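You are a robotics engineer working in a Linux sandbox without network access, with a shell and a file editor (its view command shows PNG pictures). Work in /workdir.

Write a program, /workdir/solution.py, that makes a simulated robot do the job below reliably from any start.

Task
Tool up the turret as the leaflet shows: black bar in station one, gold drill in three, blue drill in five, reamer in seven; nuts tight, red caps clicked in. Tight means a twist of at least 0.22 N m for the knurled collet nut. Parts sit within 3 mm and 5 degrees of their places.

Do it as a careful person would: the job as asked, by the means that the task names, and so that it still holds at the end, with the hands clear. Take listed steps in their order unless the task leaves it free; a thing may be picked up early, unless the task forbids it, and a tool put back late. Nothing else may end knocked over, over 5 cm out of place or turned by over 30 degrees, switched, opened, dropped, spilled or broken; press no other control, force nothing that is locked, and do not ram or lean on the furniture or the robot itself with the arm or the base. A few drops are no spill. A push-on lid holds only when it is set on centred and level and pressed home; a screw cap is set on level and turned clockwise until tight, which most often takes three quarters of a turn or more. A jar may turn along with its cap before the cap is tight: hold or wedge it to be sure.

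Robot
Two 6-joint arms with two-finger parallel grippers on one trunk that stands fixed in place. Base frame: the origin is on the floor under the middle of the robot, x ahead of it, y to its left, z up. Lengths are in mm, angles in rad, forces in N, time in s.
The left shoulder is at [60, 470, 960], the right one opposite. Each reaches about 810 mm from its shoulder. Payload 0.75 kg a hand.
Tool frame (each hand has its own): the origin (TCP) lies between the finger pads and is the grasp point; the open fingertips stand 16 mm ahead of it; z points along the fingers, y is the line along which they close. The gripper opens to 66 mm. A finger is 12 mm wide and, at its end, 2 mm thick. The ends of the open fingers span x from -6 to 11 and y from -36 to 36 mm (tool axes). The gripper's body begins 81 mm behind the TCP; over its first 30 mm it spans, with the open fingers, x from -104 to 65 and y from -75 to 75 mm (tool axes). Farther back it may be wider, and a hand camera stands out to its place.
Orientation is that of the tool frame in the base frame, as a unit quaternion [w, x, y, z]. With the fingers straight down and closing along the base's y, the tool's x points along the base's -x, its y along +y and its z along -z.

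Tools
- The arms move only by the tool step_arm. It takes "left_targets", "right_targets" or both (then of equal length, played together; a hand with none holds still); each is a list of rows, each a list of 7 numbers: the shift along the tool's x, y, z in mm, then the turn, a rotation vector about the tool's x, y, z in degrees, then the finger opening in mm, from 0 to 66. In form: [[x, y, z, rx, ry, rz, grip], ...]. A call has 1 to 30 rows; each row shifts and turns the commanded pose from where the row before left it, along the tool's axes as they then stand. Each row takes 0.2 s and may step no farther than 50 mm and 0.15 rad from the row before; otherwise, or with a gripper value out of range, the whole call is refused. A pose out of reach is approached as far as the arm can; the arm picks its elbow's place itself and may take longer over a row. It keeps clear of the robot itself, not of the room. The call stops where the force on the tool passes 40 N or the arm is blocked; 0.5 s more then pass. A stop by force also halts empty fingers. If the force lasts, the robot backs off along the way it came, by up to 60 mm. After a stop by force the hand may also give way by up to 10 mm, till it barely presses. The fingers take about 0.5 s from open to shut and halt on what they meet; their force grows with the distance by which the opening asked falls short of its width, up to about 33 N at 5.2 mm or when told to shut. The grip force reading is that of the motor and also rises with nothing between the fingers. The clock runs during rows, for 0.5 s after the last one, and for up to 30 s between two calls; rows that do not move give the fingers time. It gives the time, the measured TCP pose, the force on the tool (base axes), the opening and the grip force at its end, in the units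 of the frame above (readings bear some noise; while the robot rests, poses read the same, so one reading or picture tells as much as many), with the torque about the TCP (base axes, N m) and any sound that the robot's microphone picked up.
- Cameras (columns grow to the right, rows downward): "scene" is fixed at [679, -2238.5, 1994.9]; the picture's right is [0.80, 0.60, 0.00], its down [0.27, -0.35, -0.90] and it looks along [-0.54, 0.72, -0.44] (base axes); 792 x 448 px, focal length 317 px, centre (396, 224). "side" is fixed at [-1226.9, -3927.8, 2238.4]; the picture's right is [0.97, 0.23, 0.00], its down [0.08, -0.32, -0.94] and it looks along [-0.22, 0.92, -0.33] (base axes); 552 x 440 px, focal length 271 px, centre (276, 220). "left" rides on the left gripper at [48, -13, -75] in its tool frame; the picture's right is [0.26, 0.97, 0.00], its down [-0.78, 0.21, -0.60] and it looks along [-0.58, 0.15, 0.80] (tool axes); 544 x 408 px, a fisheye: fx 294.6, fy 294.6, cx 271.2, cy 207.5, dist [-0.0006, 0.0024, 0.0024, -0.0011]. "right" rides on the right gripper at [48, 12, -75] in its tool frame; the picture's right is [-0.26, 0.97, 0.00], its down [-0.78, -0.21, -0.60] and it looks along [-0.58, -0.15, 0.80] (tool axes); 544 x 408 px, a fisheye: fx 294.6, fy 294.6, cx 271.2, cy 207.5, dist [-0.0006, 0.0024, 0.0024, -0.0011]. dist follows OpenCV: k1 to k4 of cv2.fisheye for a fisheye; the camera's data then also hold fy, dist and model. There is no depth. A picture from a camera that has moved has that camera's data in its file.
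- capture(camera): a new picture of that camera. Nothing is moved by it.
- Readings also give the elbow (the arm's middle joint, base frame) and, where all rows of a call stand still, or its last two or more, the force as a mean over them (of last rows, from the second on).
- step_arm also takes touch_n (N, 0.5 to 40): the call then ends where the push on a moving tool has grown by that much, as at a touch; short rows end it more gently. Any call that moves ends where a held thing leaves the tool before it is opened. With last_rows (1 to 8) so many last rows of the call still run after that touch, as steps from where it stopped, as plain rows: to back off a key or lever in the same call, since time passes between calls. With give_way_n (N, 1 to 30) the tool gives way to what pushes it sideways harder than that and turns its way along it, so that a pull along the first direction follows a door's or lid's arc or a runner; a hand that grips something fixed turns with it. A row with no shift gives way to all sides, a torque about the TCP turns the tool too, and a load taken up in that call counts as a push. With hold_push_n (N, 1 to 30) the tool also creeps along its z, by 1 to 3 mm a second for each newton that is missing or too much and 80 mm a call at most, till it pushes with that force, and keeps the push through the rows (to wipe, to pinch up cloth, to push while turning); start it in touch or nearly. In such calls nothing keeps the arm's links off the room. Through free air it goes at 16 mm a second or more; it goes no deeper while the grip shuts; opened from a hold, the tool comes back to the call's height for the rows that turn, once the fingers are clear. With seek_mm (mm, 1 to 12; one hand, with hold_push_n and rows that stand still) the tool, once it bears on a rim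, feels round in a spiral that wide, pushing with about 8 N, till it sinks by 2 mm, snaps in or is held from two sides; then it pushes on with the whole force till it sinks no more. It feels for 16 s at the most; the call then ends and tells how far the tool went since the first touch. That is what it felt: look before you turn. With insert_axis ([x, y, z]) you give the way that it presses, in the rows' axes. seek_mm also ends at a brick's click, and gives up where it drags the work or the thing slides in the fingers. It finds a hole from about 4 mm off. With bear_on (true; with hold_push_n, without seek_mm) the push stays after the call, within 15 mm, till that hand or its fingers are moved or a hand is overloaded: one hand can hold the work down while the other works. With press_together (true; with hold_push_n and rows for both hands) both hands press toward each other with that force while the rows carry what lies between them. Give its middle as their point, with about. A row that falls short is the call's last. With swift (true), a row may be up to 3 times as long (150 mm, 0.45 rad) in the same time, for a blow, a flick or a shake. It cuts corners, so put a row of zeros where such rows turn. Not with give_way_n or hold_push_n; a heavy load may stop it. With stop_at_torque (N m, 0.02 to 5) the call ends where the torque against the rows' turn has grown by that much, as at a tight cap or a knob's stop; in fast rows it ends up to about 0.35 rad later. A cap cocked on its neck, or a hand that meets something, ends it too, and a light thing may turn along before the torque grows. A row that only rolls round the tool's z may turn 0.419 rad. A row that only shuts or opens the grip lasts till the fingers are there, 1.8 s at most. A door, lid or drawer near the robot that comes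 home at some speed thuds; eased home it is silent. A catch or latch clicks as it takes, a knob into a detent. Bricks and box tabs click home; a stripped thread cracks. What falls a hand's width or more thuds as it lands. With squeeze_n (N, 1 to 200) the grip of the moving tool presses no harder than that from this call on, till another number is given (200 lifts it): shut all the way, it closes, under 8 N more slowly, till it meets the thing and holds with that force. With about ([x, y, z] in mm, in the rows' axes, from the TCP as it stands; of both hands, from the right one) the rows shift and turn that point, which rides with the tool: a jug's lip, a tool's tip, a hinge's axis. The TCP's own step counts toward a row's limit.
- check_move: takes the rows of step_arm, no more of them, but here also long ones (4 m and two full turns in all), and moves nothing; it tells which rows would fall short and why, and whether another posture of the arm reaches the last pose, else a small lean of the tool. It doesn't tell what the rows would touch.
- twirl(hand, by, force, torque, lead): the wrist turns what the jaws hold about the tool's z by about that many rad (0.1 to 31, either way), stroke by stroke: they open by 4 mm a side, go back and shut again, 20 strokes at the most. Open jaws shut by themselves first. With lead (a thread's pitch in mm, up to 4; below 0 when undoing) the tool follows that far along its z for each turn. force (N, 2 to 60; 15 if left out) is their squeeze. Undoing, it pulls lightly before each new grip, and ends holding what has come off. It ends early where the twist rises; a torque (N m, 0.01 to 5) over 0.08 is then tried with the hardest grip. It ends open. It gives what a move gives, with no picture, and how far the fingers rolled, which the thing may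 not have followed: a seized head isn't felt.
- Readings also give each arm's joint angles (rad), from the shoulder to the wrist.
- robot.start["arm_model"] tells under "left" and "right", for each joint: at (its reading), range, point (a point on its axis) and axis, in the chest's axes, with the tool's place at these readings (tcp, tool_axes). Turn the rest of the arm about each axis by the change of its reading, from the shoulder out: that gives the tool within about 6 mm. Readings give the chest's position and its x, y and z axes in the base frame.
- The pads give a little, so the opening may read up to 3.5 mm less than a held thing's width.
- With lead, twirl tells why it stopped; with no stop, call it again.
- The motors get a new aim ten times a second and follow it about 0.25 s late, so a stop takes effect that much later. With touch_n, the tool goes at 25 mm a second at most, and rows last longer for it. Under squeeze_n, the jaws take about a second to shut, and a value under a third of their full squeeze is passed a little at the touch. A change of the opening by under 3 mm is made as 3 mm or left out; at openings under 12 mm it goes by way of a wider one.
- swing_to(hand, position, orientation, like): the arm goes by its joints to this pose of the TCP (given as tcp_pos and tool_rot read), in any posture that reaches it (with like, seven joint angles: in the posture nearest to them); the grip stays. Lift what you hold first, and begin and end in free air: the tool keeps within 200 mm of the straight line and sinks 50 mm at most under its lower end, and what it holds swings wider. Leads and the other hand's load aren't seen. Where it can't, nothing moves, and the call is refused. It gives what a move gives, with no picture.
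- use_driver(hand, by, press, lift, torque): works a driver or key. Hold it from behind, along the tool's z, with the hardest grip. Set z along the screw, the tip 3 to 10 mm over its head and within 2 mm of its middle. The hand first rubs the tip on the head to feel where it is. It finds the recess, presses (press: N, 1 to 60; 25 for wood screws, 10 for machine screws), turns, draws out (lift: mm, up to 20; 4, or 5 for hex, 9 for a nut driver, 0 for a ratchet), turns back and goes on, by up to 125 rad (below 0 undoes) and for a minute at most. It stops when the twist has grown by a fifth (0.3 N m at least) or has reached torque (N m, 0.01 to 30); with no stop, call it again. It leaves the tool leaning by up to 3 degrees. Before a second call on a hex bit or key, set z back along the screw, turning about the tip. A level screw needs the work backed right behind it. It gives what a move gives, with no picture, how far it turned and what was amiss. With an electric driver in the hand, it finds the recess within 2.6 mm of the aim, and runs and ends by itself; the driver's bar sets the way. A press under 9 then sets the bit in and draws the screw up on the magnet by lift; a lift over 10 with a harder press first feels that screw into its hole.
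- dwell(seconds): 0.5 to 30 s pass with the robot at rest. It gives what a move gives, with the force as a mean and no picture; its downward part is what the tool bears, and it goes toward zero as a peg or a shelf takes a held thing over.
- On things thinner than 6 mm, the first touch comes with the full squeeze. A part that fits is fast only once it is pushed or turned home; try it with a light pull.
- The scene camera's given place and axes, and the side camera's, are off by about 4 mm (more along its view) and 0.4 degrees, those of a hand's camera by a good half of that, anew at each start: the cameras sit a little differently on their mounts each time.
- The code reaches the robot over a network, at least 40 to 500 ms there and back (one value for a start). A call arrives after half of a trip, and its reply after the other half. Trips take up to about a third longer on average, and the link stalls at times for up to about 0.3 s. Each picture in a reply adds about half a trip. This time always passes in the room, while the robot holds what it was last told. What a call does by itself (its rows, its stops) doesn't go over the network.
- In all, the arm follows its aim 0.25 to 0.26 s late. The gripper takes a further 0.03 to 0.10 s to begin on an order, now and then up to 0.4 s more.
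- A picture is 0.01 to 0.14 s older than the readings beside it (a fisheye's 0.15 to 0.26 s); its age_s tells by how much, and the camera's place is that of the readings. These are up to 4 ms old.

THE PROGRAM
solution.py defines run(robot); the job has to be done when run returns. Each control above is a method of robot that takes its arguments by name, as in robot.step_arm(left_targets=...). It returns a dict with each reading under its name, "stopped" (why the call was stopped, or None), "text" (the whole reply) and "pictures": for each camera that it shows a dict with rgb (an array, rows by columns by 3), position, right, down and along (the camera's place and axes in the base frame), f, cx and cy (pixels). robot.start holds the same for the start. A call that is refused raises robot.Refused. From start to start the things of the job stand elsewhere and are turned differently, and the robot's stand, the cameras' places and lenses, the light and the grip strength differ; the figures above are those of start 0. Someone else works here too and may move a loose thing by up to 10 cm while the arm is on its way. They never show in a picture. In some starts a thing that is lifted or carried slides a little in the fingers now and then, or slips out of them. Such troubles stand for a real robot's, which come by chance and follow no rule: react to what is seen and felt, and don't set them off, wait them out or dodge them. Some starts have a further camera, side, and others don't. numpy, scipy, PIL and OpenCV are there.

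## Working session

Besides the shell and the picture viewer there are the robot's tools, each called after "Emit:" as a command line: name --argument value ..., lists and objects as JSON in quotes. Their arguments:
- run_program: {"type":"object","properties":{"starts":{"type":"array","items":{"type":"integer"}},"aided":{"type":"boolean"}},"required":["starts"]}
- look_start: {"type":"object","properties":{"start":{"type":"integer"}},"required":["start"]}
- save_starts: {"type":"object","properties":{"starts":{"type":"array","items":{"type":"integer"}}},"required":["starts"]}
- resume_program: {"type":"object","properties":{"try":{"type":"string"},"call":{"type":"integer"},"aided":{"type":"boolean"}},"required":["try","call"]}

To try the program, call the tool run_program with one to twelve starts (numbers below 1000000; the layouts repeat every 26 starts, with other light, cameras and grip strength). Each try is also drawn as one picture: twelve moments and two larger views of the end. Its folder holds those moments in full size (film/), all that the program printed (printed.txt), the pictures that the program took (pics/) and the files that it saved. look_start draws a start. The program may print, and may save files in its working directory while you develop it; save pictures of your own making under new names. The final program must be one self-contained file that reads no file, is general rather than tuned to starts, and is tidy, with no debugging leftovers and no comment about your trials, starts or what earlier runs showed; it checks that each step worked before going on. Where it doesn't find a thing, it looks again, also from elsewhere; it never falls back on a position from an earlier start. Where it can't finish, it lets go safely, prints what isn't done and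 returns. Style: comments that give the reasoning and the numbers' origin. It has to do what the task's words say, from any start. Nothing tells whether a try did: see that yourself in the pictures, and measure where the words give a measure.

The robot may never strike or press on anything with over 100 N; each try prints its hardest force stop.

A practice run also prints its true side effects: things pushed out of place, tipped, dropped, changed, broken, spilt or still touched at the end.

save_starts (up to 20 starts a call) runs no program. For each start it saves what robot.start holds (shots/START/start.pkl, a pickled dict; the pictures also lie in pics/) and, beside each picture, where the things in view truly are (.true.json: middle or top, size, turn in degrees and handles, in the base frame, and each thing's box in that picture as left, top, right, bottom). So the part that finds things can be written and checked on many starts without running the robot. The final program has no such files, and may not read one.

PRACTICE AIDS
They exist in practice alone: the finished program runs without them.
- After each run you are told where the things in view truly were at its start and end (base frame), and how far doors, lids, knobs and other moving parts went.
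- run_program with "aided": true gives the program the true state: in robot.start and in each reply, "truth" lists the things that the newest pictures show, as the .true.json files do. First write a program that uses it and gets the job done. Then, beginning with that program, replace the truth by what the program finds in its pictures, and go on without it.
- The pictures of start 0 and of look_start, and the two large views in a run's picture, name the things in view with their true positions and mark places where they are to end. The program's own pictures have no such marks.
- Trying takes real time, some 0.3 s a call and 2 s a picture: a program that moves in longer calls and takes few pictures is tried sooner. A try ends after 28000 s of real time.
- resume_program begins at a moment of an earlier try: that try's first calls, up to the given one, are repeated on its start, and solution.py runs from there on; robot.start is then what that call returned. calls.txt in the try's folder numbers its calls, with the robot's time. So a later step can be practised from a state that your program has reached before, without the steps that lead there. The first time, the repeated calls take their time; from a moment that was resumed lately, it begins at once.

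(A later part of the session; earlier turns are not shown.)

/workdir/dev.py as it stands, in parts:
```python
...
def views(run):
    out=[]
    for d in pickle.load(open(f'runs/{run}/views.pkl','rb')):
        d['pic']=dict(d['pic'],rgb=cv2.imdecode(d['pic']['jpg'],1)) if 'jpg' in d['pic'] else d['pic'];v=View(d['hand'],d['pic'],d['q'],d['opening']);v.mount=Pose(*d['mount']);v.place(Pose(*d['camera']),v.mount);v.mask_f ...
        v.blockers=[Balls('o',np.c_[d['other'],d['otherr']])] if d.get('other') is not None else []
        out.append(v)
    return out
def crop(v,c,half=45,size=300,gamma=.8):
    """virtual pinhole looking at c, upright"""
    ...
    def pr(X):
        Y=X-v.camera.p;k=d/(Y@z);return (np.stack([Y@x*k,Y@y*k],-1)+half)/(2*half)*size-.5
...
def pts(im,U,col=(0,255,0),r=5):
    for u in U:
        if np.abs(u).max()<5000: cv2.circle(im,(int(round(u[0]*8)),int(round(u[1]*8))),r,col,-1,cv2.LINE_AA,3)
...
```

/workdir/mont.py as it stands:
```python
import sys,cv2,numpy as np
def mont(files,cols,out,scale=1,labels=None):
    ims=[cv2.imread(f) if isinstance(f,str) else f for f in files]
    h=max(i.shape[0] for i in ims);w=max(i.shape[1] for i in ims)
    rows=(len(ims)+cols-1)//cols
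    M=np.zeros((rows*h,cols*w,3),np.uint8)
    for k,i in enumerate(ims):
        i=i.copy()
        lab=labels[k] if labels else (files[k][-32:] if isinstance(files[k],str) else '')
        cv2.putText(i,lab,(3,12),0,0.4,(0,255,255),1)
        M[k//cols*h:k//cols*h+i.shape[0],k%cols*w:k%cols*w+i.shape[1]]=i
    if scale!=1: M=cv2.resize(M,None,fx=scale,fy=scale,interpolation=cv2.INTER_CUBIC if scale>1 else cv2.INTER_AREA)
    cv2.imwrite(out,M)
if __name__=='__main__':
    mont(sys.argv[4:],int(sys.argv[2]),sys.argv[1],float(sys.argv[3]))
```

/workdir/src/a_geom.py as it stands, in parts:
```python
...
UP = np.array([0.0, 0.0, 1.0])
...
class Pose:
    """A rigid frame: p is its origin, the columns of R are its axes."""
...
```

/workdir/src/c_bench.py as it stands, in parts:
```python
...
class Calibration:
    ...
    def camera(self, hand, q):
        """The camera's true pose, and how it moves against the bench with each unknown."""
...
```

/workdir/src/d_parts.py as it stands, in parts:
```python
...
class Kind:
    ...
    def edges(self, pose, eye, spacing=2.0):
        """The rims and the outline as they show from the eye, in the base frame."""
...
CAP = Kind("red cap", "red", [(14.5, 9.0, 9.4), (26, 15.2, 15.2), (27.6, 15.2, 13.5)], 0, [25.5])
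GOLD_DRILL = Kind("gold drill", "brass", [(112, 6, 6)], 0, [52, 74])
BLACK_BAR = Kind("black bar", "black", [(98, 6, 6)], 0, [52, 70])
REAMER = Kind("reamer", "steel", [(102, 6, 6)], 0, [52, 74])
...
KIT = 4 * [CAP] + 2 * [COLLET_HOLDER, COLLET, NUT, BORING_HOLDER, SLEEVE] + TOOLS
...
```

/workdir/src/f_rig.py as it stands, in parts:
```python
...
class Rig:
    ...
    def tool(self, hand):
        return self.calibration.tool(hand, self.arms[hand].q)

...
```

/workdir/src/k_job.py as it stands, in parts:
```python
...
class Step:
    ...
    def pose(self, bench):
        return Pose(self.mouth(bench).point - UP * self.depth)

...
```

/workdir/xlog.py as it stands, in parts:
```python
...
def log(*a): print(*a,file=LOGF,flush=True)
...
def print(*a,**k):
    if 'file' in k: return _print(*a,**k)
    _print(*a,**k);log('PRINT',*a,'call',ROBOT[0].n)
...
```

```bash
cd /workdir; cat t30.py; cat dev.py; for s in 4 6 8 16 20 22; do echo == $s; grep -A1 "SPANNER" runs/036_start$s/log.txt | grep -v "^--" | paste - - | cut -c1-120; done
```

```text
from dev import *
V=views(sys.argv[1]);ims=[]
for i in map(int,sys.argv[2:]):
    v=V[i];im=draw(v,s=1.4,gamma=.8)
    for n,p in v.d['parts']:
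        k=[k for k in KIT if k.name==n][0];E=k.edges(Pose(*p),v.camera.p,4.0);dots(im,v,E.points,s=1.4)
    if v.d['held']:
        k=[k for k in KIT if k.name==v.d['held'][0]][0];E=k.edges(v.tool@Pose(*v.d['held'][1]),v.camera.p,2.0);dots(im,v,E.points,s=1.4,col=(255,255,0))
    cv2.putText(im,str(i),(10,30),0,1,(0,255,255),2);ims.append(im)
if len(ims)>1 and len(ims)%2: ims.append(ims[0]*0)
cv2.imwrite('v/a.png',ims[0] if len(ims)==1 else np.vstack([np.hstack(ims[k:k+2]) for k in range(0,len(ims),2)]))
import glob,pickle,sys,time,json
for f in sorted(glob.glob('/workdir/src/*.py')): exec(compile(open(f).read(),f,'exec'))
from mont import mont
np.set_printoptions(precision=2,suppress=True,linewidth=200)
def given(p): return Pose(p['position'],Rotation.from_matrix(np.array([p['right'],p['down'],p['along']]).T).as_matrix())
def mounts_of(S): return {h:forward(h,np.array(S['arm_model'][h]['at'])[REAL_JOINTS]).inv()@given(S['pictures'][h]) for h in HANDS}
def load(run):
    L=pickle.load(open(f'runs/{run}/log.pkl','rb'));S=L[0][2];M=mounts_of(S);V=[]
    for n,k,r in L:
        for h,p in r['pictures'].items():
            if h in HANDS:
                q=np.array(r[h+'_joint angles'])[REAL_JOINTS]
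                v=View(h,p,q,r[h+'_gripper_width']);v.given=given(p);v.reply=r;V.append(v)
    return S,M,V
def draw(v,E=None,cam=None,s=1.8,gamma=1,mask=False,col=(0,255,0)):
    im=cv2.resize((255*(v.rgb[...,::-1]/255)**gamma).astype(np.uint8),None,fx=s,fy=s,interpolation=cv2.INTER_CUBIC)
    if mask:
        m=cv2.resize(v.free*255,im.shape[1::-1]);im[cv2.Canny(m,50,100)>0]=(0,0,255)
    if E is not None: dots(im,v,E.points,cam,s,col)
    return im
def dots(im,v,X,cam=None,s=1.8,col=(0,255,0)):
    for u in (v.project(X,cam)+.5)*s-.5:
        if np.abs(u).max()<5000: cv2.circle(im,(int(round(u[0]*8)),int(round(u[1]*8))),6,col,-1,cv2.LINE_AA,3)
def views(run):
    out=[]
    for d in pickle.load(open(f'runs/{run}/views.pkl','rb')):
        d['pic']=dict(d['pic'],rgb=cv2.imdecode(d['pic']['jpg'],1)) if 'jpg' in d['pic'] else d['pic'];v=View(d['hand'],d['pic'],d['q'],d['opening']);v.mount=Pose(*d['mount']);v.place(Pose(*d['camera']),v.mount);v.mask_fingers(v.mount);v.anchored=d['anchored'];v.d=d
        v.blockers=[Balls('o',np.c_[d['other'],d['otherr']])] if d.get('other') is not None else []
        out.append(v)
    return out
def crop(v,c,half=45,size=300,gamma=.8):
    """virtual pinhole looking at c, upright"""
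    z=unit(c-v.camera.p);x=unit(cross(z,UP)) if abs(z[2])<.999 else np.array([0,1.,0]);y=cross(z,x)
    g=(np.arange(size)+.5)/size*2*half-half
    P=c+g[None,:,None]*x+g[:,None,None]*y
    im=sample(v.rgb,v.project(P),cv2.INTER_CUBIC)
    d=norm(c-v.camera.p)
    def pr(X):
        Y=X-v.camera.p;k=d/(Y@z);return (np.stack([Y@x*k,Y@y*k],-1)+half)/(2*half)*size-.5
    return (255*(im[...,::-1]/255)**gamma).astype(np.uint8).copy(),pr
def pts(im,U,col=(0,255,0),r=5):
    for u in U:
        if np.abs(u).max()<5000: cv2.circle(im,(int(round(u[0]*8)),int(round(u[1]*8))),r,col,-1,cv2.LINE_AA,3)
KN={'boring holder':BORING_HOLDER,'collet holder':COLLET_HOLDER,'reducing sleeve':SLEEVE,'spring collet':COLLET,'knurled collet nut':NUT,'blanking cap':CAP,'twist drill':GOLD_DRILL,'boring bar':BLACK_BAR,'reamer':REAMER,'short spot drill':BLUE_DRILL}
def truth_of(V):
    T={(t['name'],tuple(t['centre'])):t for v in V for t in v.d['truth'] or []}
    d=[t for t in T.values() if t['name']=='twist drill'][0]['centre']
    O=np.array([round((d[0]-60)/5)*5,round((d[1]+192.5)/10)*10,740.])
    return [dict(t,c=np.array(t['centre'])-O,kind=KN.get(t['name']),foot=t['foot_top_z'][0]-740) for t in T.values()]
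== 4
SPANNER left collet nut lean 30 spin 370 call 493	    T[-1.4  0.7  1.1] t0/1 y95 w 41.1
SPANNER left collet holder lean 70 spin 300 call 563	    T[-0.4  0.1  0.5] t0/0 y65 w 44.8
SPANNER right collet nut lean 20 spin 100 call 570	    T[-0.6  0.4 -0.1] t0/0 y84 w 40.3
SPANNER right collet nut lean 30 spin 180 call 636	    T[-0.7  1.5  0.1] t0/0 y-141 w 40.7
SPANNER right collet holder lean 70 spin 120 call 731	    T[-0.5  0.5  0.7] t0/1 y154 w 44.8
SPANNER left collet nut lean 50 spin 320 call 739	    T[-0.4  0.9  0. ] t0/0 y-13 w 41.4
== 6
SPANNER left collet nut lean 0 spin 400 call 494	    T[-0.6  0.6  0.7] t0/1 y140 w 40.9
SPANNER left collet holder lean 60 spin 250 call 558	    T[0.1 0.1 1.1] t0/1 y8 w 45.3
SPANNER right collet nut lean 40 spin 80 call 565	    T[-0.1 -0.2  0.5] t0/0 y27 w 41.2
SPANNER right collet nut lean 30 spin 490 call 670	    T[-0.9 -0.2  0.8] t0/1 y-93 w 40.6
SPANNER right collet holder lean 70 spin 120 call 740	    T[-0.4  0.   0.3] t0/1 y104 w 45.3
SPANNER left collet nut lean 30 spin 310 call 750	    T[ 0.1  0.2 -0.4] t0/0 y86 w 40.3
SPANNER right collet nut lean 30 spin 490 call 1099	    T[ 0.1  0.2 -0.4] t0/0 y63 w 41.2
SPANNER right collet holder lean 70 spin 120 call 1112	    T[-0.4  0.   0.3] t0/1 y-77 w 45.3
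SPANNER left collet nut lean 30 spin 310 call 1122	    T[ 0.1  0.2 -0.4] t0/0 y-119 w 40.9
SPANNER right collet nut lean 30 spin 490 call 1476	    T[ 0.1  0.2 -0.4] t0/0 y-141 w 41.5
SPANNER right collet holder lean 70 spin 120 call 1488	    T[-0.4  0.   0.3] t0/1 y87 w 45.0
SPANNER left collet nut lean 30 spin 310 call 1498	    T[ 0.1  0.2 -0.4] t0/0 y41 w 41.5
== 8
SPANNER left collet nut lean 0 spin 410 call 527	    T[ 0.7 -0.1  0.3] t0/1 y-59 w 40.7
SPANNER left collet nut lean 0 spin 420 call 623	    T[ 0.1  0.2 -0.6] t0/0 y67 w 41.1
SPANNER left collet nut lean 0 spin 410 call 675	    T[ 0.1  0.2 -0.6] t0/0 y-165 w 41.4
SPANNER left collet nut lean 30 spin 350 call 772	    T[-0.6  0.9  0.6] t0/0 y12 w 40.9
SPANNER right collet holder lean 70 spin 90 call 839	    T[-0.1 -0.1 -0.1] t0/0 y-168 w 44.9
SPANNER left collet nut lean 30 spin 290 call 847	    T[-0.3  0.2 -0.8] t0/0 y5 w 40.3
== 16
SPANNER left collet nut lean 20 spin 360 call 496	    T[-0.5  1.6  0.9] t0/1 y92 w 41.4
SPANNER left collet holder lean 60 spin 250 call 568	    T[-0.1  0.4  0.9] t0/2 y-101 w 45.1
SPANNER right collet nut lean 30 spin 80 call 575	    T[-0.6  1.4  0.3] t0/0 y-42 w 41.4
SPANNER right collet nut lean 30 spin 470 call 855	    T[-0.9 -0.7  0.5] t0/1 y13 w 40.7
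SPANNER right collet holder lean 70 spin 70 call 929	    T[-0.4  1.4  0.6] t0/1 y-170 w 45.1
SPANNER left collet nut lean 50 spin 280 call 938	    T[-0.3  1.7 -0.1] t0/0 y-174 w 41.1
== 20
SPANNER left collet nut lean 30 spin 380 call 736	    T[-0.9  0.9  0.7] t0/1 y-144 w 40.2
SPANNER left collet holder lean 70 spin 300 call 838	    T[-0.1  0.3  0.4] t0/0 y-48 w 44.8
SPANNER right collet nut lean 40 spin 80 call 846	    T[-0.3  0.4 -0.2] t0/0 y95 w 40.2
SPANNER right collet nut lean 30 spin 120 call 947	    T[-1.1 -0.5  0.6] t0/1 y-41 w 40.5
SPANNER right collet holder lean 70 spin 70 call 1025	    T[0.  0.5 0.1] t0/1 y131 w 45.1
SPANNER left collet nut lean 50 spin 290 call 1035	    T[ 0.5  0.3 -0.6] t0/0 y-45 w 41.3
== 22
SPANNER left collet nut lean 30 spin 380 call 546	    T[-1.4  1.1  1.2] t0/1 y36 w 40.1
SPANNER left collet holder lean 60 spin 250 call 619	    T[-0.3  0.6  1. ] t0/1 y-166 w 44.8
SPANNER right collet nut lean 40 spin 80 call 627	    T[-0.9  0.7  0.3] t0/0 y-86 w 40.1
SPANNER right collet nut lean 30 spin 490 call 724	    T[-0.6 -1.1  0.8] t0/1 y121 w 40.7
SPANNER right collet holder lean 70 spin 70 call 797	    T[-0.1  0.1  0.5] t0/0 y169 w 44.8
SPANNER left collet nut lean 50 spin 290 call 805	    T[ 0.1  0.1 -0.2] t0/0 y-65 w 41.0
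```

```bash
cd /workdir; cat > t42.py <<'EOF'
import sys,re
for d in sys.argv[1:]:
    print(d);cur=[];n=0
    for l in open(f'runs/{d}/log.txt'):
        m=re.search(r'tw (\S+) other (\S+)',l)
        if m: cur.append((abs(float(m[1])),float(m[2])))
        elif cur and not l.startswith('      !!'):
            print('  ',len(cur),' '.join('%d/%d'%(a*100,abs(b)*100) for a,b in cur[:30]));cur=[]
EOF
python3 t42.py 036_start{4,6,8,16,20,22} 031_start5
```

```text
036_start4
   9 27/3 34/30 31/14 41/23 50/28 65/32 63/45 73/49 81/64
   18 34/5 40/20 38/22 40/27 39/21 30/28 34/31 26/21 16/20 43/24 56/30 61/35 65/45 59/53 66/49 57/59 64/47 80/54
036_start6
   31 46/6 40/6 40/2 56/19 54/17 64/26 65/28 57/25 27/26 51/28 65/20 48/15 49/19 50/13 57/30 56/28 54/40 74/47 56/36 22/22 66/39 64/39 47/31 46/26 54/24 51/26 43/38 57/39 56/39 59/43
   200 22/20 28/7 43/5 41/19 53/28 53/39 54/41 45/44 53/43 50/37 39/20 23/12 19/20 18/17 53/28 51/39 55/33 50/30 53/33 48/28 32/25 32/27 27/14 18/13 27/9 54/26 56/31 56/33 54/25 51/28
   200 45/15 42/22 41/22 21/19 34/15 23/13 24/14 25/10 50/23 59/32 37/19 44/27 46/33 45/26 26/24 21/21 24/16 26/17 64/27 61/27 48/22 43/28 39/28 40/26 42/22 28/19 17/13 20/9 57/27 60/28
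   200 33/9 27/14 23/3 3/9 27/14 68/34 67/43 65/48 62/43 56/42 41/23 35/17 27/16 18/18 23/18 62/28 53/30 50/35 56/25 56/24 37/13 32/19 26/6 18/8 16/3 66/20 57/28 56/26 46/27 53/28
036_start8
   119 12/6 15/10 15/12 16/5 20/7 30/15 24/7 28/4 32/15 36/17 41/7 40/31 61/42 61/47 79/56 72/57 68/56 57/60 60/59 56/48 38/18 28/9 25/13 23/19 42/18 66/35 53/36 60/27 61/28 53/30
036_start16
   150 36/7 37/3 36/2 36/5 20/11 25/6 9/0 31/16 34/20 59/26 68/32 84/40 74/47 66/47 59/45 53/46 44/37 28/27 23/22 24/27 10/22 53/19 74/39 67/41 59/40 52/32 44/34 39/35 28/23 30/21
   10 47/27 49/32 62/46 48/37 48/38 52/28 39/26 40/23 51/31 83/51
036_start20
   7 39/7 40/12 50/14 56/16 74/34 68/42 85/45
   26 31/8 31/5 33/5 43/2 44/1 28/4 46/1 56/8 56/17 68/13 63/14 55/17 53/21 56/16 78/31 78/28 68/36 68/24 57/22 21/15 60/25 59/37 65/33 77/39 78/41 83/46
036_start22
   7 47/4 54/16 71/25 76/27 84/30 86/40 94/48
   10 39/14 44/8 42/13 39/9 45/4 41/13 66/20 59/36 69/32 86/49
031_start5
   10 54/13 56/27 71/31 54/28 76/54 64/51 62/44 72/42 76/60 103/78
   11 34/6 50/6 40/10 34/2 56/18 41/13 51/18 74/34 75/40 83/45 89/53
```

```bash
cd /workdir; cat > t43.py <<'EOF'
from dev import *
V=views(sys.argv[1]);ims=[]
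for i in map(int,sys.argv[3:]):
    v=V[i]
    if v.d['held']: k=[k for k in KIT if k.name==v.d['held'][0]][0];pose=v.tool@Pose(*v.d['held'][1])
    else:
        k=[k for k in KIT if k.name==sys.argv[2]][0];pose=[Pose(*p) for n,p in v.d['parts'] if n==k.name][0]
    c=pose(UP*k.length/2);im,pr=crop(v,c,max(k.length*.65,40),380,.7);im2=im.copy();pts(im2,pr(k.edges(pose,v.camera.p,3.0).points));cv2.putText(im,str(i),(10,30),0,1,(0,255,255),2)
    ims.append(np.vstack([im,im2]))
cv2.imwrite('v/a.png',np.hstack(ims))
EOF
python3 t43.py 036_start6 "blue drill" 176 177 178 179
```

```text
(no output)
```

View /workdir/v/a.png

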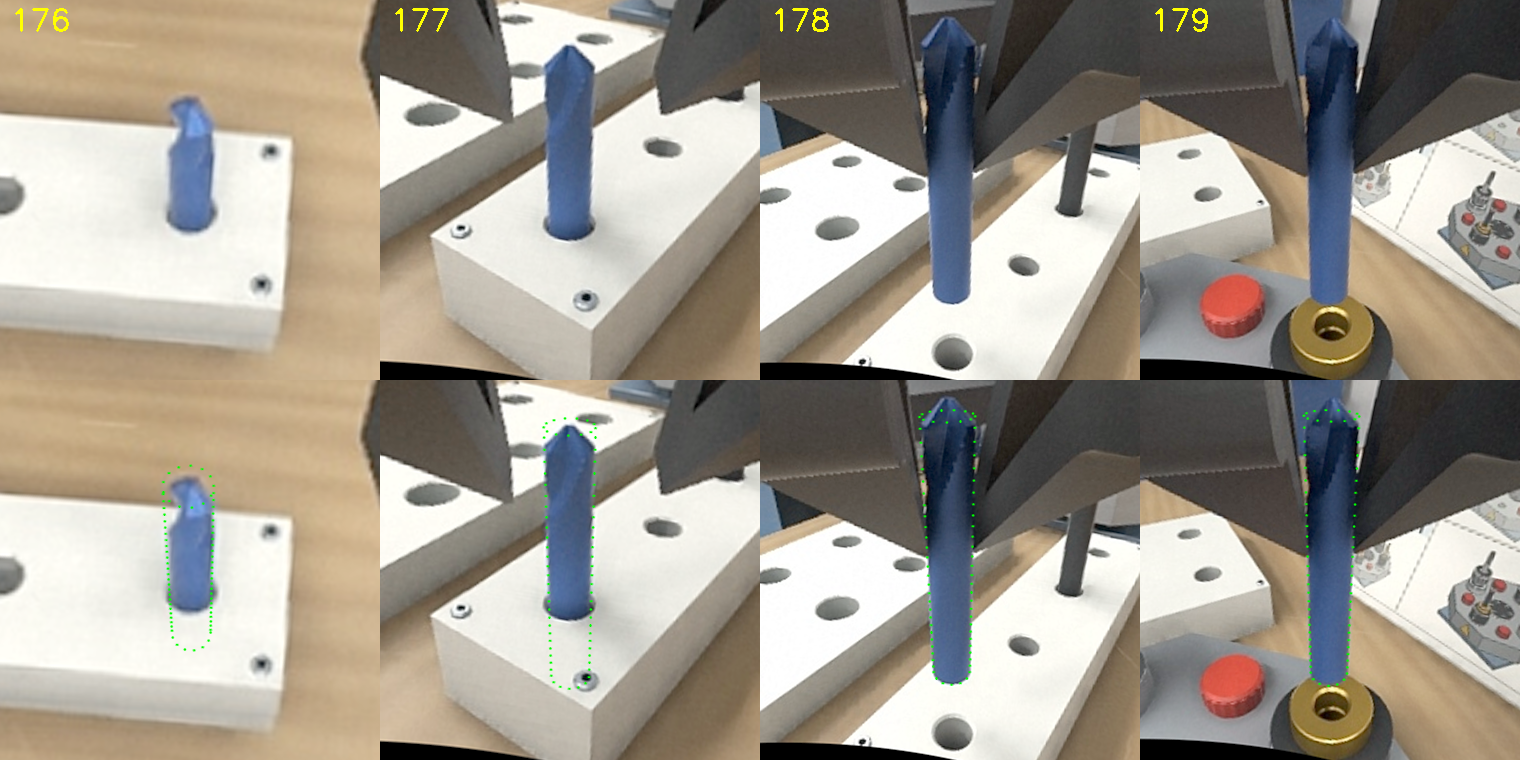

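```bash
cd /workdir; cat > t44.py <<'EOF'
from dev import *
rows=[]
for name,tn in (('gold drill','twist drill'),('reamer','reamer'),('black bar','boring bar'),('blue drill','short spot drill')):
    ims=[]
    for run in ('036_start4','036_start16','036_start20','036_start6'):
        V=views(run);k=[k for k in KIT if k.name==name][0]
        i0=[i for i,v in enumerate(V) if v.d['held'] and v.d['held'][0]==name][0]
        for i in (i0-1,i0+2):
            v=V[i];t=[t for t in v.d['truth'] if t['name']==tn]
            if not t: ims.append(np.zeros((190,190,3),np.uint8));continue
            c=np.array(t[0]['centre'])-v.d['O'];pose=Pose(c-UP*k.length/2)
            im,pr=crop(v,pose(UP*(k.length-10)),20,190,.6);pts(im,pr(k.edges(pose,v.camera.p,2.0).points),r=4);ims.append(im)
    rows.append(np.hstack(ims))
cv2.imwrite('v/a.png',np.vstack(rows))
EOF
python3 t44.py
```

```text
(no output)
```

View /workdir/v/a.png

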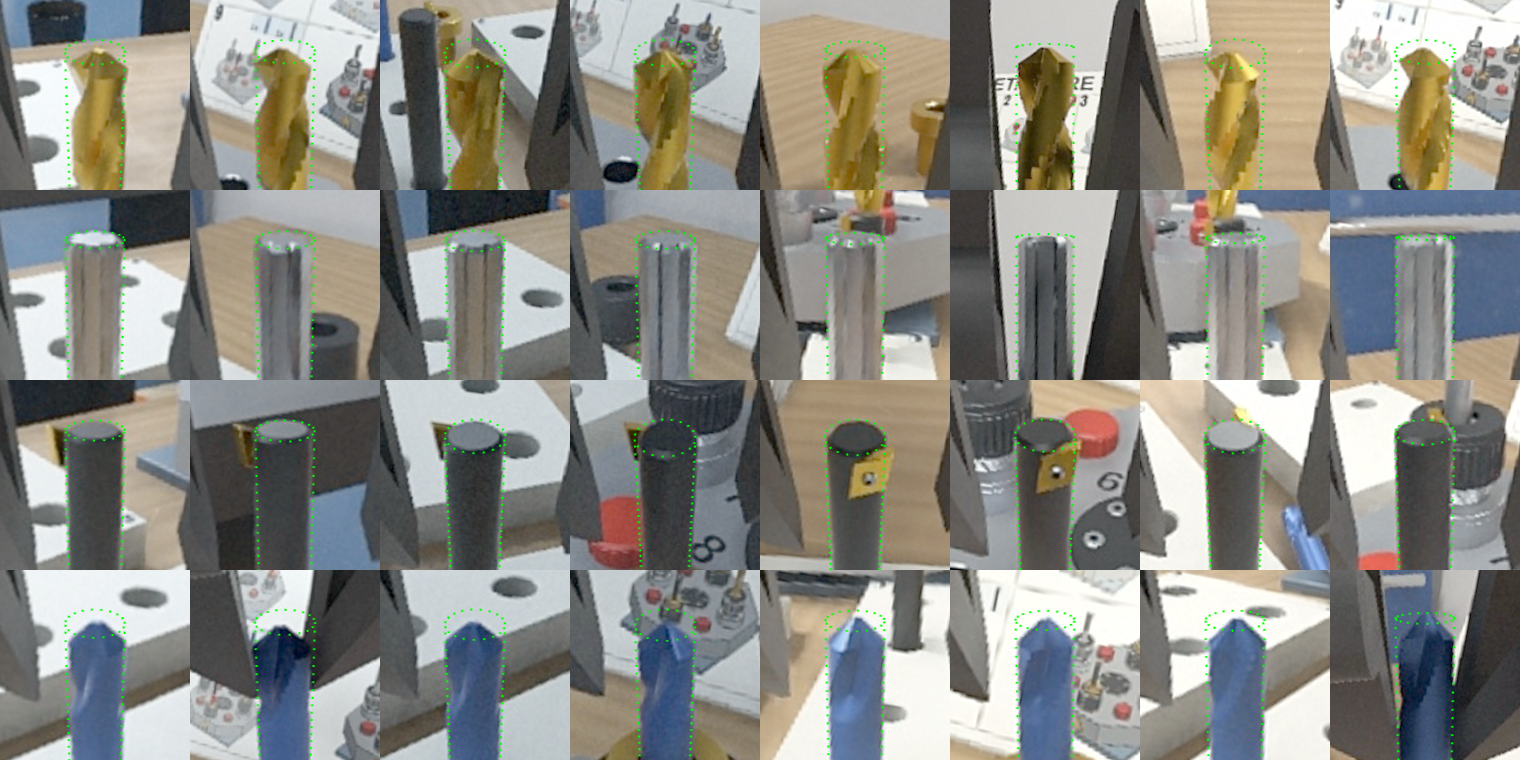

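```bash
cd /workdir; L=runs/036_start20/log.txt; n=$(grep -n "PRINT" $L | head -1 | cut -d: -f1); sed -n "$((n-5)),$((n+8))p" $L | cut -c1-330; echo; n=$(grep -n "PRINT At the collet holder" $L | head -1 | cut -d: -f1); sed -n "$((n-10)),$((n+28))p" $L | cut -c1-430; echo; n=$(grep -n "PRINT At the blue" $L | head -1 | cut -d: -f1); sed -n "$((n-10)),$((n+8))p" $L | cut -c1-430
```

```text
   click_in None 0.9,-1.0,0.9(-8) F [-2.6  2.2 13.3] lead [ 0.2  0.2 -7.6] call 164
 AT the red cap of station 6 v [42] a0.70 c1.00 n117 [-0.1 -0.1 48.4] home True T[ 0.2  0.4 -0.2] t0/1 y-128 t 266.7
STATE 3 call 169 t 266.7
TAKE red cap right lean 50 h26 spin 130 open 46 cost 2.5 [-165.2 -374.4   -2.5] lift 27.0 call 169 t 266.7
  confirm v [43, 44] [1, 0] a0.43 c1.00 d [-0.5  0.4  0.2] T[3.7 1.  3.1] t68/18 y122
PRINT At the red cap of station 8: something is in the way of the right hand. call 180
REVIEW red2 0.79/471 red4 0.79/592 red6 0.79/590
STOCK missing [] odd [('red cap', array([-169., -375.,   10.]), 19)] call 221
STATE 3x call 221 t 345.5
TAKE red cap right lean 30 h26 spin 140 open 46 cost 4.2 [-164.6 -374.4   -2.6] lift 27.0 call 221 t 345.5
  confirm v [63, 64] [1, 1] a0.44 c1.00 d [0.3 0.2 0.2] T[228.5 316.2  51.7] t0/22 y138
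PRINT At the red cap of station 8: something is in the way of the right hand. call 235
REVIEW red2 0.78/460 red4 0.79/590 red6 0.79/582
STOCK missing [] odd [('red cap', array([-170., -375.,   11.]), 19)] call 276

  look v106 a0.57 n177 dfoot [ 0.2 -0.4  0.5] dax 0.7 corr [ 0.1  0.  -0.2] T[-0.9  0.3  0.6] t1/1 y70
   feel_down True 2.4,-1.8,20.7(0) 1.6,-1.3,17.2(-1) 0.9,-0.7,12.5(-0) 1.3,-0.6,8.4(-0) 1.1,0.3,4.7(1) 0.4,0.8,1.6(1) 0.7,0.5,-1.7(1) 1.3,-0.4,-2.6(-2) 1.3,-1.1,-3.8(-3) 0.4,-0.5,-8.5(-1) F [ 0.7 -1.9  0. ] lead [0. 0. 0.] call 356
   lower None 0.4,-0.5,28.0(0) 0.5,-0.0,19.7(-2) 0.7,-0.3,12.6(-3) 1.3,-0.9,2.5(0) 1.6,-1.7,0.8(-1) 2.2,-2.3,0.5(-3) 2.6,-2.4,0.4(-6) F [-0.7  1.4  5.9] lead [-0.7  0.3 -5.6] call 362
 AT the collet holder of station 7 v [107] a0.59 c1.00 n211 [-0.  -0.2 25.8] home True T[-0.1  0.3  0.4] t0/0 y66 t 594.0
STATE 5 call 367 t 594.0
TAKE collet holder left lean 50 h65 spin 200 open 48 cost 0.4 [-68.  361.7  -0. ] lift 22.0 call 367 t 594.0
  confirm v [108, 109] [1, 0] a0.67 c1.00 d [-0.5 -0.   0. ] T[0.5 0.3 0.2] t0/0 y43
  look v110(free) a0.62 n196 dfoot [0.2 0.7 0.5] dax 0.7 corr [ 0. -0.  0.] T[0.2 0.1 0. ] t0/1 y44
 PUT [  0.  -83.   25.5] spin 320 cost 3.2 lift 62.0 w 31.3 call 381
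      !! 385 stopped in row 2 (left hand): the force on the tool passed its limit at 40 N (the readings are from after the stop); the commanded pose is now the measured one None
PRINT At the collet holder of station 3: the left arm was stopped in row 2 (left hand): the force on the tool passed its limit at 40 N (the readings are from after the stop); the commanded pose is now the measured one. call 385
  look v111 a0.58 n197 dfoot [-1.1  0.8  0.3] dax 0.8 corr [0.2 0.  0.2] T[ 0.5 -0.2 -0.6] t3/3 y-101
 PUT [-180.  320.    0.] spin 90 cost 0.4 lift 22.0 w 31.3 call 390
      !! 391 stopped in row 4 (left hand): the force on the tool passed its limit at 40 N (the readings are from after the stop); the commanded pose is now the measured one None
PRINT Putting down the collet holder: the left arm was stopped in row 4 (left hand): the force on the tool passed its limit at 40 N (the readings are from after the stop); the commanded pose is now the measured one. call 391
  look v112 a0.58 n198 dfoot [-0.2 -0.  -0. ] dax 0.4 corr [0.1 0.2 0.3] T[ 0.7 -0.1  0. ] t5/5 y-101
 PUT [-180.  320.    0.] spin 90 cost 0.4 lift 22.0 w 31.3 call 396
  look v113(free) a0.57 n199 dfoot [-0.1 -0.2 -0. ] dax 0.2 corr [ 0.  0. -0.] T[-0.6  1.2 -0.5] t0/0 y29
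   feel_down True -0.5,-0.2,18.7(0) -1.2,0.3,14.3(-1) -1.5,0.0,9.5(0) -1.6,0.5,6.5(-0) -2.6,2.5,1.6(2) -2.4,3.0,0.9(-2) F [-6.2  7.   4.1] lead [ 1.1 -1.3 -1.8] call 406
   lower None -2.4,3.0,0.9(-2) -2.3,3.0,0.9(-5) -1.9,3.4,0.8(-8) F [-5.6  2.8 12.3] lead [ 0.4 -1.1 -7.7] call 408
REVIEW red2 0.78/430 red4 0.80/594 red6 0.78/586 col7 0.65/838
STOCK missing [] odd [('red cap', array([-169., -375.,   11.]), 19)] call 451
STATE 5x call 451 t 719.7
TAKE collet holder left lean 60 h65 spin 300 open 48 cost 0.6 [-182.1  323.5   -0.3] lift 22.0 call 451 t 719.7
  confirm v [132, 133] [1, 1] a0.64 c1.00 d [ 0.6 -0.2  0.2] T[-0.5  0.7  0.4] t0/0 y29
  look v134 a0.72 n141 dfoot [-0.2  0.5  0.8] dax 0.4 corr [0.2 0.  0.1] T[-1.   0.1  0.5] t1/0 y29
 PUT [  0.  -83.   25.5] spin 330 cost 3.1 lift 62.0 w 31.3 call 465
  look v135 a0.68 n141 dfoot [ 0.6 -0.3 -0.4] dax 0.2 corr [0.1 0.2 0.2] T[ 0.6  0.  -0.1] t1/0 y146
   feel_down True 2.2,1.9,20.3(0) 2.9,1.3,19.2(-4) 1.2,-0.0,15.9(-6) 1.1,-0.7,12.8(-2) 0.6,-0.9,7.9(1) -0.1,0.1,4.4(1) -0.4,-0.3,2.4(-1) -0.4,-0.3,0.8(-1) -0.5,-0.3,-1.4(-0) -1.3,0.4,-6.8(3) F [-4.4  7.6  0.2] lead [0. 0. 0.] call 479
   lower None -1.3,0.4,29.7(0) -1.2,-0.0,20.2(-1) -1.4,0.6,9.1(1) -1.2,0.2,2.0(-2) -0.7,-0.1,1.9(-3) -0.1,-1.2,1.2(-5) F [-8.1 12.7  7.3] lead [-0.8  1.1 -5.2] call 484
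 AT the collet holder of station 3 v [136] a0.58 c1.00 n214 [ 0.4 -0.7 26.2] home True T[0.  0.5 0.1] t0/1 y145 t 792.4
STATE 6 call 489 t 792.4
TAKE spring collet right lean 40 h36 spin 110 open 40 cost 0.5 [   3.8 -231.7   -0.3] lift 42.0 call 489 t 792.4
  confirm v [137, 138] [1, 1] a0.59 c1.00 d [ 0.2 -0.3  0.1] T[-0.   0.1  0.2] t0/0 y-44
  look v139 a0.64 n95 dfoot [-0.4 -0.3  0.4] dax 1.2 corr [-0.2  0.2  0.2] T[-0.  -0.7 -0.5] t0/1 y-45
 PUT [ 0.3 82.6 76.3] spin 40 cost 0.2 lift 47.0 w 23.2 call 506
  look v140 a0.66 n96 dfoot [ 0.5  0.3 -0.2] dax 0.6 corr [-0.2 -0.  -0.7] T[-0.6  0.  -1. ] t0/1 y59
  mouth [-0.1  0.3 -0.3] a0.76 T[-0.  -0.   0.8] t0/0 y66
   feel_down True 1.8,2.3,23.0(0) 0.7,1.5,18.0(-0) 0.3,1.5,14.2(-1) -1.0,0.3,8.4(1) -1.1,0.5,2.7(3) -0.8,1.1,0.7(-1) -0.6,1.7,-0.2(-2) -1.4,0.6,-3.3(-1) -1.8,0.3,-7.8(2) F [-6.2 -6.1  2.6] lead [0. 0. 0.] call 518

STATE 16 call 1243 t 2047.2
TAKE blue drill right lean 40 h52 spin 310 open 28 cost 0.6 [  60.4 -357.3    4.8] lift 52.0 call 1243 t 2047.2
  confirm v [201, 202] [1, 1] a0.53 c1.00 d [ 0.  -0.5  0. ] T[-0.3 -0.3  0.2] t0/0 y-90
  look v203 a0.69 n67 dfoot [-0.2  1.4 -0.1] dax 0.8 corr [ 0.4 -0.3 -0.1] T[ 0.1 -1.   0.3] t1/1 y-89
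 PUT [83.4  0.2 67.7] spin 30 cost 0.2 lift 62.0 w 10.5 call 1258
  look v204 a0.66 n69 dfoot [ 0.5  0.1 -0.7] dax 0.7 corr [0.1 0.  0. ] T[-2.1 -0.8  0.5] t0/0 y-167
  mouth [-0.2 -0.  -0.1] a0.72 T[-0.1 -0.2 -0.1] t0/0 y-126
   feel_down True 3.8,1.5,19.9(0) 1.4,-0.6,11.5(3) 1.2,-0.8,7.9(-0) 0.7,-0.2,7.4(-2) 0.2,0.1,6.1(-3) 0.6,0.4,6.6(-6) 0.4,1.1,5.1(-7) -0.9,0.2,0.7(2) -0.6,1.0,0.5(-2) -0.7,1.1,-0.9(-3) -0.7,1.2,-0.9(-2) 0.3,2.4,-0.5(-5) 1.0,3.2,-0.8(-7) 1.1,3.4,-0.7(-10) 0.6,2.8,-0.8(-10) -0.4,-1.3,-2.5(-8) -0.4,-1.1,-2.6(-2) -0.3,-1.1,-2.5(-5) -0.3,-1.0,-2.6(-7) -0.4,-1.0,-6.8(-6) F [-2.1 -3.1  2.1] lead [0. 0. 0.] call 1282
   lower None -0.7,-1.1,32.1(0) -0.4,-0.3,24.1(-2) -0.4,0.1,14.9(-1) 0.1,0.2,4.4(1) 0.5,0.5,-0.3(0) 0.6,0.4,-2.5(-1) 0.9,0.7,-2.6(-3) 1.6,1.5,-2.6(-6) F [ 0.3 -0.3  8.9] lead [-0.7 -0.6 -5.8] call 1289
 AT the blue drill of station 5 v [205] a0.52 c1.00 n67 [ 0.8  0.3 74.1] home False T[-1.7 -0.6 -8.1] t0/0 y-165 t 2111.2
PRINT At the blue drill of station 5: it is not seen in its seat. call 1294
 AT the blue drill of station 5 v [213, 212, 221, 211] a0.57 c1.00 n224 [-0.6 -0.5 69.5] home True T[-0.6  0.2 -3.5] t0/0 y-165 t 2170.0
REVIEW red2 0.80/438 red4 0.77/534 red6 0.79/527 col7 0.66/315 col3 0.66/184 rea7 0.68/358 gol3 0.54/188 col7 0.67/558 col3 0.70/141 bor5 0.75/332 bor1 0.74/238
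STOCK missing [] odd [('red cap', array([-169., -376.,   10.]), 19)] call 1333
STATE 16x call 1333 t 2170.0
STATE 17 call 1333 t 2170.0
TAKE black bar right lean 20 h52 spin 350 open 28 cost 0.0 [  59.7 -247.4    4. ] lift 52.0 call 1333 t 2170.0
  confirm v [224, 225] [1, 1] a0.67 c1.00 d [ 0.6 -0.2 -0.1] T[-0.5  0.5  1.2] t0/0 y-90
  look v226 a0.71 n82 dfoot [ 1.2  0.5 -0.2] dax 1.7 corr [ 0.4  0.  -0.2] T[-2.8 -0.4  1.6] t0/2 y-90
```

```bash
cd /workdir; L=runs/036_start22/log.txt; n=$(grep -n "PRINT" $L | head -1 | cut -d: -f1); sed -n "$((n-6)),$((n+8))p" $L | cut -c1-330; echo; n=$(grep -n "PRINT At the boring" $L | head -1 | cut -d: -f1); sed -n "$((n-16)),$((n+12))p" $L | cut -c1-330; L=runs/036_start16/log.txt;  echo; n=$(grep -n "PRINT" $L | head -1 | cut -d: -f1); sed -n "$((n-10)),$((n+12))p" $L | cut -c1-430
```

```text
   lower None 0.3,-0.2,20.1(0) 1.0,0.7,10.1(-0) 0.6,0.8,0.9(-1) 0.8,1.3,0.9(-3) 1.2,1.8,0.6(-6) F [-3.6 -3.4  7.8] lead [-0.4 -0.8 -5.6] call 327
 AT the spring collet of station 7 v [62] a0.64 c1.00 n89 [ 0.1 -0.3 76.2] home True T[-0.   0.3 -0.2] t0/0 y12 t 471.0
STATE 7 call 332 t 471.0
TAKE spring collet right lean 30 h36 spin 220 open 40 cost 0.3 [-186.8 -359.2    0. ] lift 22.0 call 332 t 471.0
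  confirm v [63, 64] [1, 1] a0.61 c1.00 d [0.3 0.6 0.2] T[-0.5 -0.4 -0.2] t0/0 y100
      !! 344 stopped in row 1 (right hand): the held thing left the tool; the commanded pose is now the measured one None
PRINT At the spring collet of station 3: the right arm was stopped in row 1 (right hand): the held thing left the tool; the commanded pose is now the measured one. call 344
REVIEW red2 0.78/490 red4 0.74/427 red6 0.76/596 red8 0.75/446 col7 0.59/508 col3 0.67/483 spr7 0.52/234
STOCK missing [] odd [('boring holder', array([-26., 451.,  34.]), 178)] call 385
STATE 7x call 385 t 543.9
TAKE spring collet right lean 30 h36 spin 270 open 40 cost 0.3 [-187.8 -358.2    0. ] lift 22.0 call 385 t 543.9
  confirm v [83, 84] [1, 1] a0.63 c1.00 d [0.1 0.4 0.2] T[-0.2 -0.2 -0.2] t0/0 y95
  look v85 a0.72 n94 dfoot [-0.4  0.4  0.4] dax 1.9 corr [-0.  -0.4 -0.1] T[ 0.3 -0.8 -0.7] t0/2 y95
 PUT [ -0.1 -83.1  76.3] spin 70 cost 0.4 lift 47.0 w 23.0 call 398
  look v86 a0.60 n93 dfoot [-0.4 -0.4 -0.1] dax 0.6 corr [0.3 0.1 0. ] T[ 0.1  0.1 -0.7] t1/0 y23

  look v126 a0.76 n150 dfoot [ 0.4  1.3 -0.2] dax 1.4 corr [-0.1  0.3  0.2] T[-0.7 -1.3  0.5] t0/1 y-49
 PUT [83.  -0.  25.5] spin 30 cost 2.0 lift 62.0 w 44.8 call 874
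  look v127 a0.69 n150 dfoot [-0.4  0.5 -0.5] dax 0.9 corr [ 0.3  0.3 -0.1] T[ 0.2 -0.3  0.1] t1/1 y-105
   feel_down True -2.6,3.5,15.0(0) 0.1,0.7,10.1(-0) 1.2,1.5,10.1(-3) -0.8,-0.3,1.0(2) -0.5,-0.3,1.0(-3) 0.5,0.0,0.9(-5) 1.2,0.9,-0.3(-6) 1.4,0.6,-2.6(-6) 1.4,-0.2,-7.0(2) F [ 7.   6.  -1.4] lead [0. 0. 0.] call 887
   lower None 1.4,-0.2,29.5(0) 1.2,-0.7,23.8(-4) 1.6,-0.0,15.4(-2) 1.6,0.1,4.9(0) 1.9,-0.2,0.5(-0) 2.0,0.0,0.3(-3) 2.2,-0.0,0.3(-6) F [-3.  -3.4  7.2] lead [-0.1 -0.3 -5.8] call 893
 AT the boring holder of station 5 v [128] a0.86 c1.00 n168 [ 1.   0.5 25.4] home True T[-0.7 -0.3  0.6] t0/1 y-105 t 1464.6
STATE 13 call 898 t 1464.6
TAKE boring holder left lean 140 h54 spin 350 open 62 cost 0.3 [-27.1 451.   68.8] lift 27.0 call 898 t 1464.6
  confirm v [129, 130] [1, 0] a0.62 c0.88 d [-0.4  0.3  1. ] T[ 0.5 -0.4  0.2] t180/179 y-70
  look v131(free) a0.59 n90 dfoot [ 1.2 -0.3 -1. ] dax 1.7 corr [-0. -0.  0.] T[-0.5 -0.3  1.5] t180/180 y-70
 PUT [-145.   200.    22.8] spin 0 cost 0.4 lift 22.0 w 44.6 call 913
  look v132(free) a0.42 n92 dfoot [ 0.3 -0.1 -1.5] dax 0.5 corr [ 0.  0. -0.] T[ 0.4  0.1 -1. ] t85/90 y91
   feel_down True 0.6,0.7,16.3(0) 0.2,0.1,11.8(-0) -0.3,-0.1,8.2(-0) -0.2,0.3,5.3(0) -0.5,0.3,2.1(0) 0.0,-0.2,1.4(-2) 0.1,-0.3,1.3(-4) -0.1,-0.5,1.0(-6) F [-4.8  5.4  8.1] lead [-0.2  0.8 -6.4] call 925
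   lower None -0.1,-0.5,1.0(-6) F [-4.8  5.4  8.1] lead [-0.2  0.8 -6.4] call 925
TAKE boring holder left lean 30 h54 spin 0 open 62 cost 1.2 [-145.   200.    22.8] lift 22.0 call 929 t 1512.3
  confirm v [133, 134] [1, 1] a0.63 c1.00 d [-1.2 -1.5 -1.5] T[-1.8  0.5  2.5] t92/91 y89
PRINT At the boring holder of station 1: something is in the way of the left hand. call 939
REVIEW red2 0.78/473 red4 0.74/552 red6 0.78/546 red8 0.75/527 col7 0.62/352 col3 0.67/327 rea7 0.68/371 gol3 0.52/360 col7 0.67/547 col3 0.70/417 bor5 0.80/652
STOCK missing [] odd [('boring holder', array([-182.,  200.,   18.]), 87)] call 977
STATE 13x call 977 t 1583.2
TAKE boring holder left lean 30 h54 spin 0 open 62 cost 1.2 [-147.1  201.    16.8] lift 27.0 call 977 t 1583.2
  confirm v [153, 154] [1, 1] a0.63 c1.00 d [ 1.2 -2.9  3.4] T[-2.1  1.1  3.5] t92/91 y89
PRINT At the boring holder of station 1: something is in the way of the left hand. call 987
REVIEW red2 0.78/483 red4 0.74/551 red6 0.77/554 red8 0.75/495 col7 0.65/296 col3 0.67/331 rea7 0.67/375 gol3 0.53/354 col7 0.65/535 col3 0.68/416 bor5 0.80/639
STOCK missing [] odd [('boring holder', array([-182.,  199.,   23.]), 92)] call 1025
STATE 13xx call 1025 t 1668.8
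TAKE boring holder left lean 30 h54 spin 0 open 62 cost 1.2 [-146.7  199.5   23.8] lift 27.0 call 1025 t 1668.8
  confirm v [173, 174] [1, 1] a0.63 c1.00 d [ 0.5 -1.3 -2.6] T[-1.9  0.7  2.6] t92/91 y89
PRINT At the boring holder of station 1: something is in the way of the left hand. call 1035

   swing 88>91 got -0.6 [-1.1  0.6 -0.6] F [-10.2  -3.    4.5] tw -0.39 other 0.26 [ 5.5 -5.8 -0.1]
   swing 91>94 got -0.4 [-1.3  0.8 -0.5] F [-10.8  -4.1   6.1] tw -0.40 other 0.23 [ 5.6 -6.5  0.2]
   swing 94>97 got -0.6 [-1.2  0.7 -0.5] F [-10.6  -4.2   6.2] tw -0.51 other 0.31 [ 5.3 -6.   0.1]
   swing 97>100 got -0.5 [-1.   0.6 -0.7] F [-12.3  -4.5   5.7] tw -0.83 other 0.51 [ 4.2 -5.4  0.4]
STATE 12 call 963 t 1597.4
TAKE boring holder left lean 30 h54 spin 30 open 62 cost 0.4 [103.4 366.6  -0.5] lift 22.0 call 963 t 1597.4
  confirm v [96, 97] [1, 1] a0.64 c0.81 d [ 0.2 -0.3  0. ] T[-0.6  0.7  0.5] t0/0 y-157
  look v98 a0.63 n153 dfoot [-0.2 -0.7  0.6] dax 0.1 corr [-0.4  0.1 -0.1] T[-0.6  1.   0.7] t1/0 y-158
 PUT [83.  -0.  25.5] spin 330 cost 8.3 lift 62.0 w 45.1 call 979
      !! 982 stopped in row 2 (left hand): the force on the tool passed its limit at 40 N (the readings are from after the stop); the commanded pose is now the measured one None
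PRINT At the boring holder of station 5: the left arm was stopped in row 2 (left hand): the force on the tool passed its limit at 40 N (the readings are from after the stop); the commanded pose is now the measured one. call 982
  look v99 a0.71 n152 dfoot [-0.9  0.5  0.2] dax 0.4 corr [-0.1  0.1  0.2] T[-0.2  0.3  0.6] t1/2 y-68
 PUT [-120.  150.    0.] spin 170 cost 0.2 lift 22.0 w 45.1 call 987
  look v100(free) a0.74 n153 dfoot [-0.1  0.1  0.4] dax 0.5 corr [ 0. -0.  0.] T[-0.3 -0.  -0.3] t0/0 y132
   feel_down True 1.1,-3.0,19.3(0) 1.1,-2.5,16.6(-2) 0.6,-1.6,10.8(1) 0.8,-0.3,6.4(1) 0.3,0.5,4.6(-1) 0.5,0.4,2.9(-1) 0.5,0.5,0.6(-0) F [ 0.7 -2.1  1.6] lead [0. 0. 0.] call 999
   lower None 0.5,0.5,0.6(0) 0.5,0.6,0.6(-3) 0.5,0.5,0.6(-6) F [1.3 0.  8.5] lead [-0.1 -0.1 -6. ] call 1001
REVIEW red2 0.79/433 red4 0.76/520 red6 0.79/561 red8 0.77/453 col7 0.60/382 col3 0.70/382 rea7 0.70/368 gol3 0.59/356 col7 0.63/555 col3 0.74/555
STOCK missing [] odd [] call 1044
STATE 12x call 1044 t 1735.9
TAKE boring holder right lean 30 h54 spin 280 open 62 cost 0.0 [-118.8  150.7   -0.2] lift 22.0 call 1044 t 1735.9
  confirm v [119, 120] [1, 1] a0.79 c1.00 d [-0.1  0.4 -0.2] T[ 0.  -0.   0.4] t0/0 y133
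  look v121 a0.68 n148 dfoot [-0.6  0.9 -0.1] dax 1.2 corr [-0.  -0.1 -0.1] T[0.1 0.2 0.5] t1/1 y133
 PUT [83.  -0.  25.5] spin 30 cost 0.2 lift 62.0 w 45.8 call 1058
```

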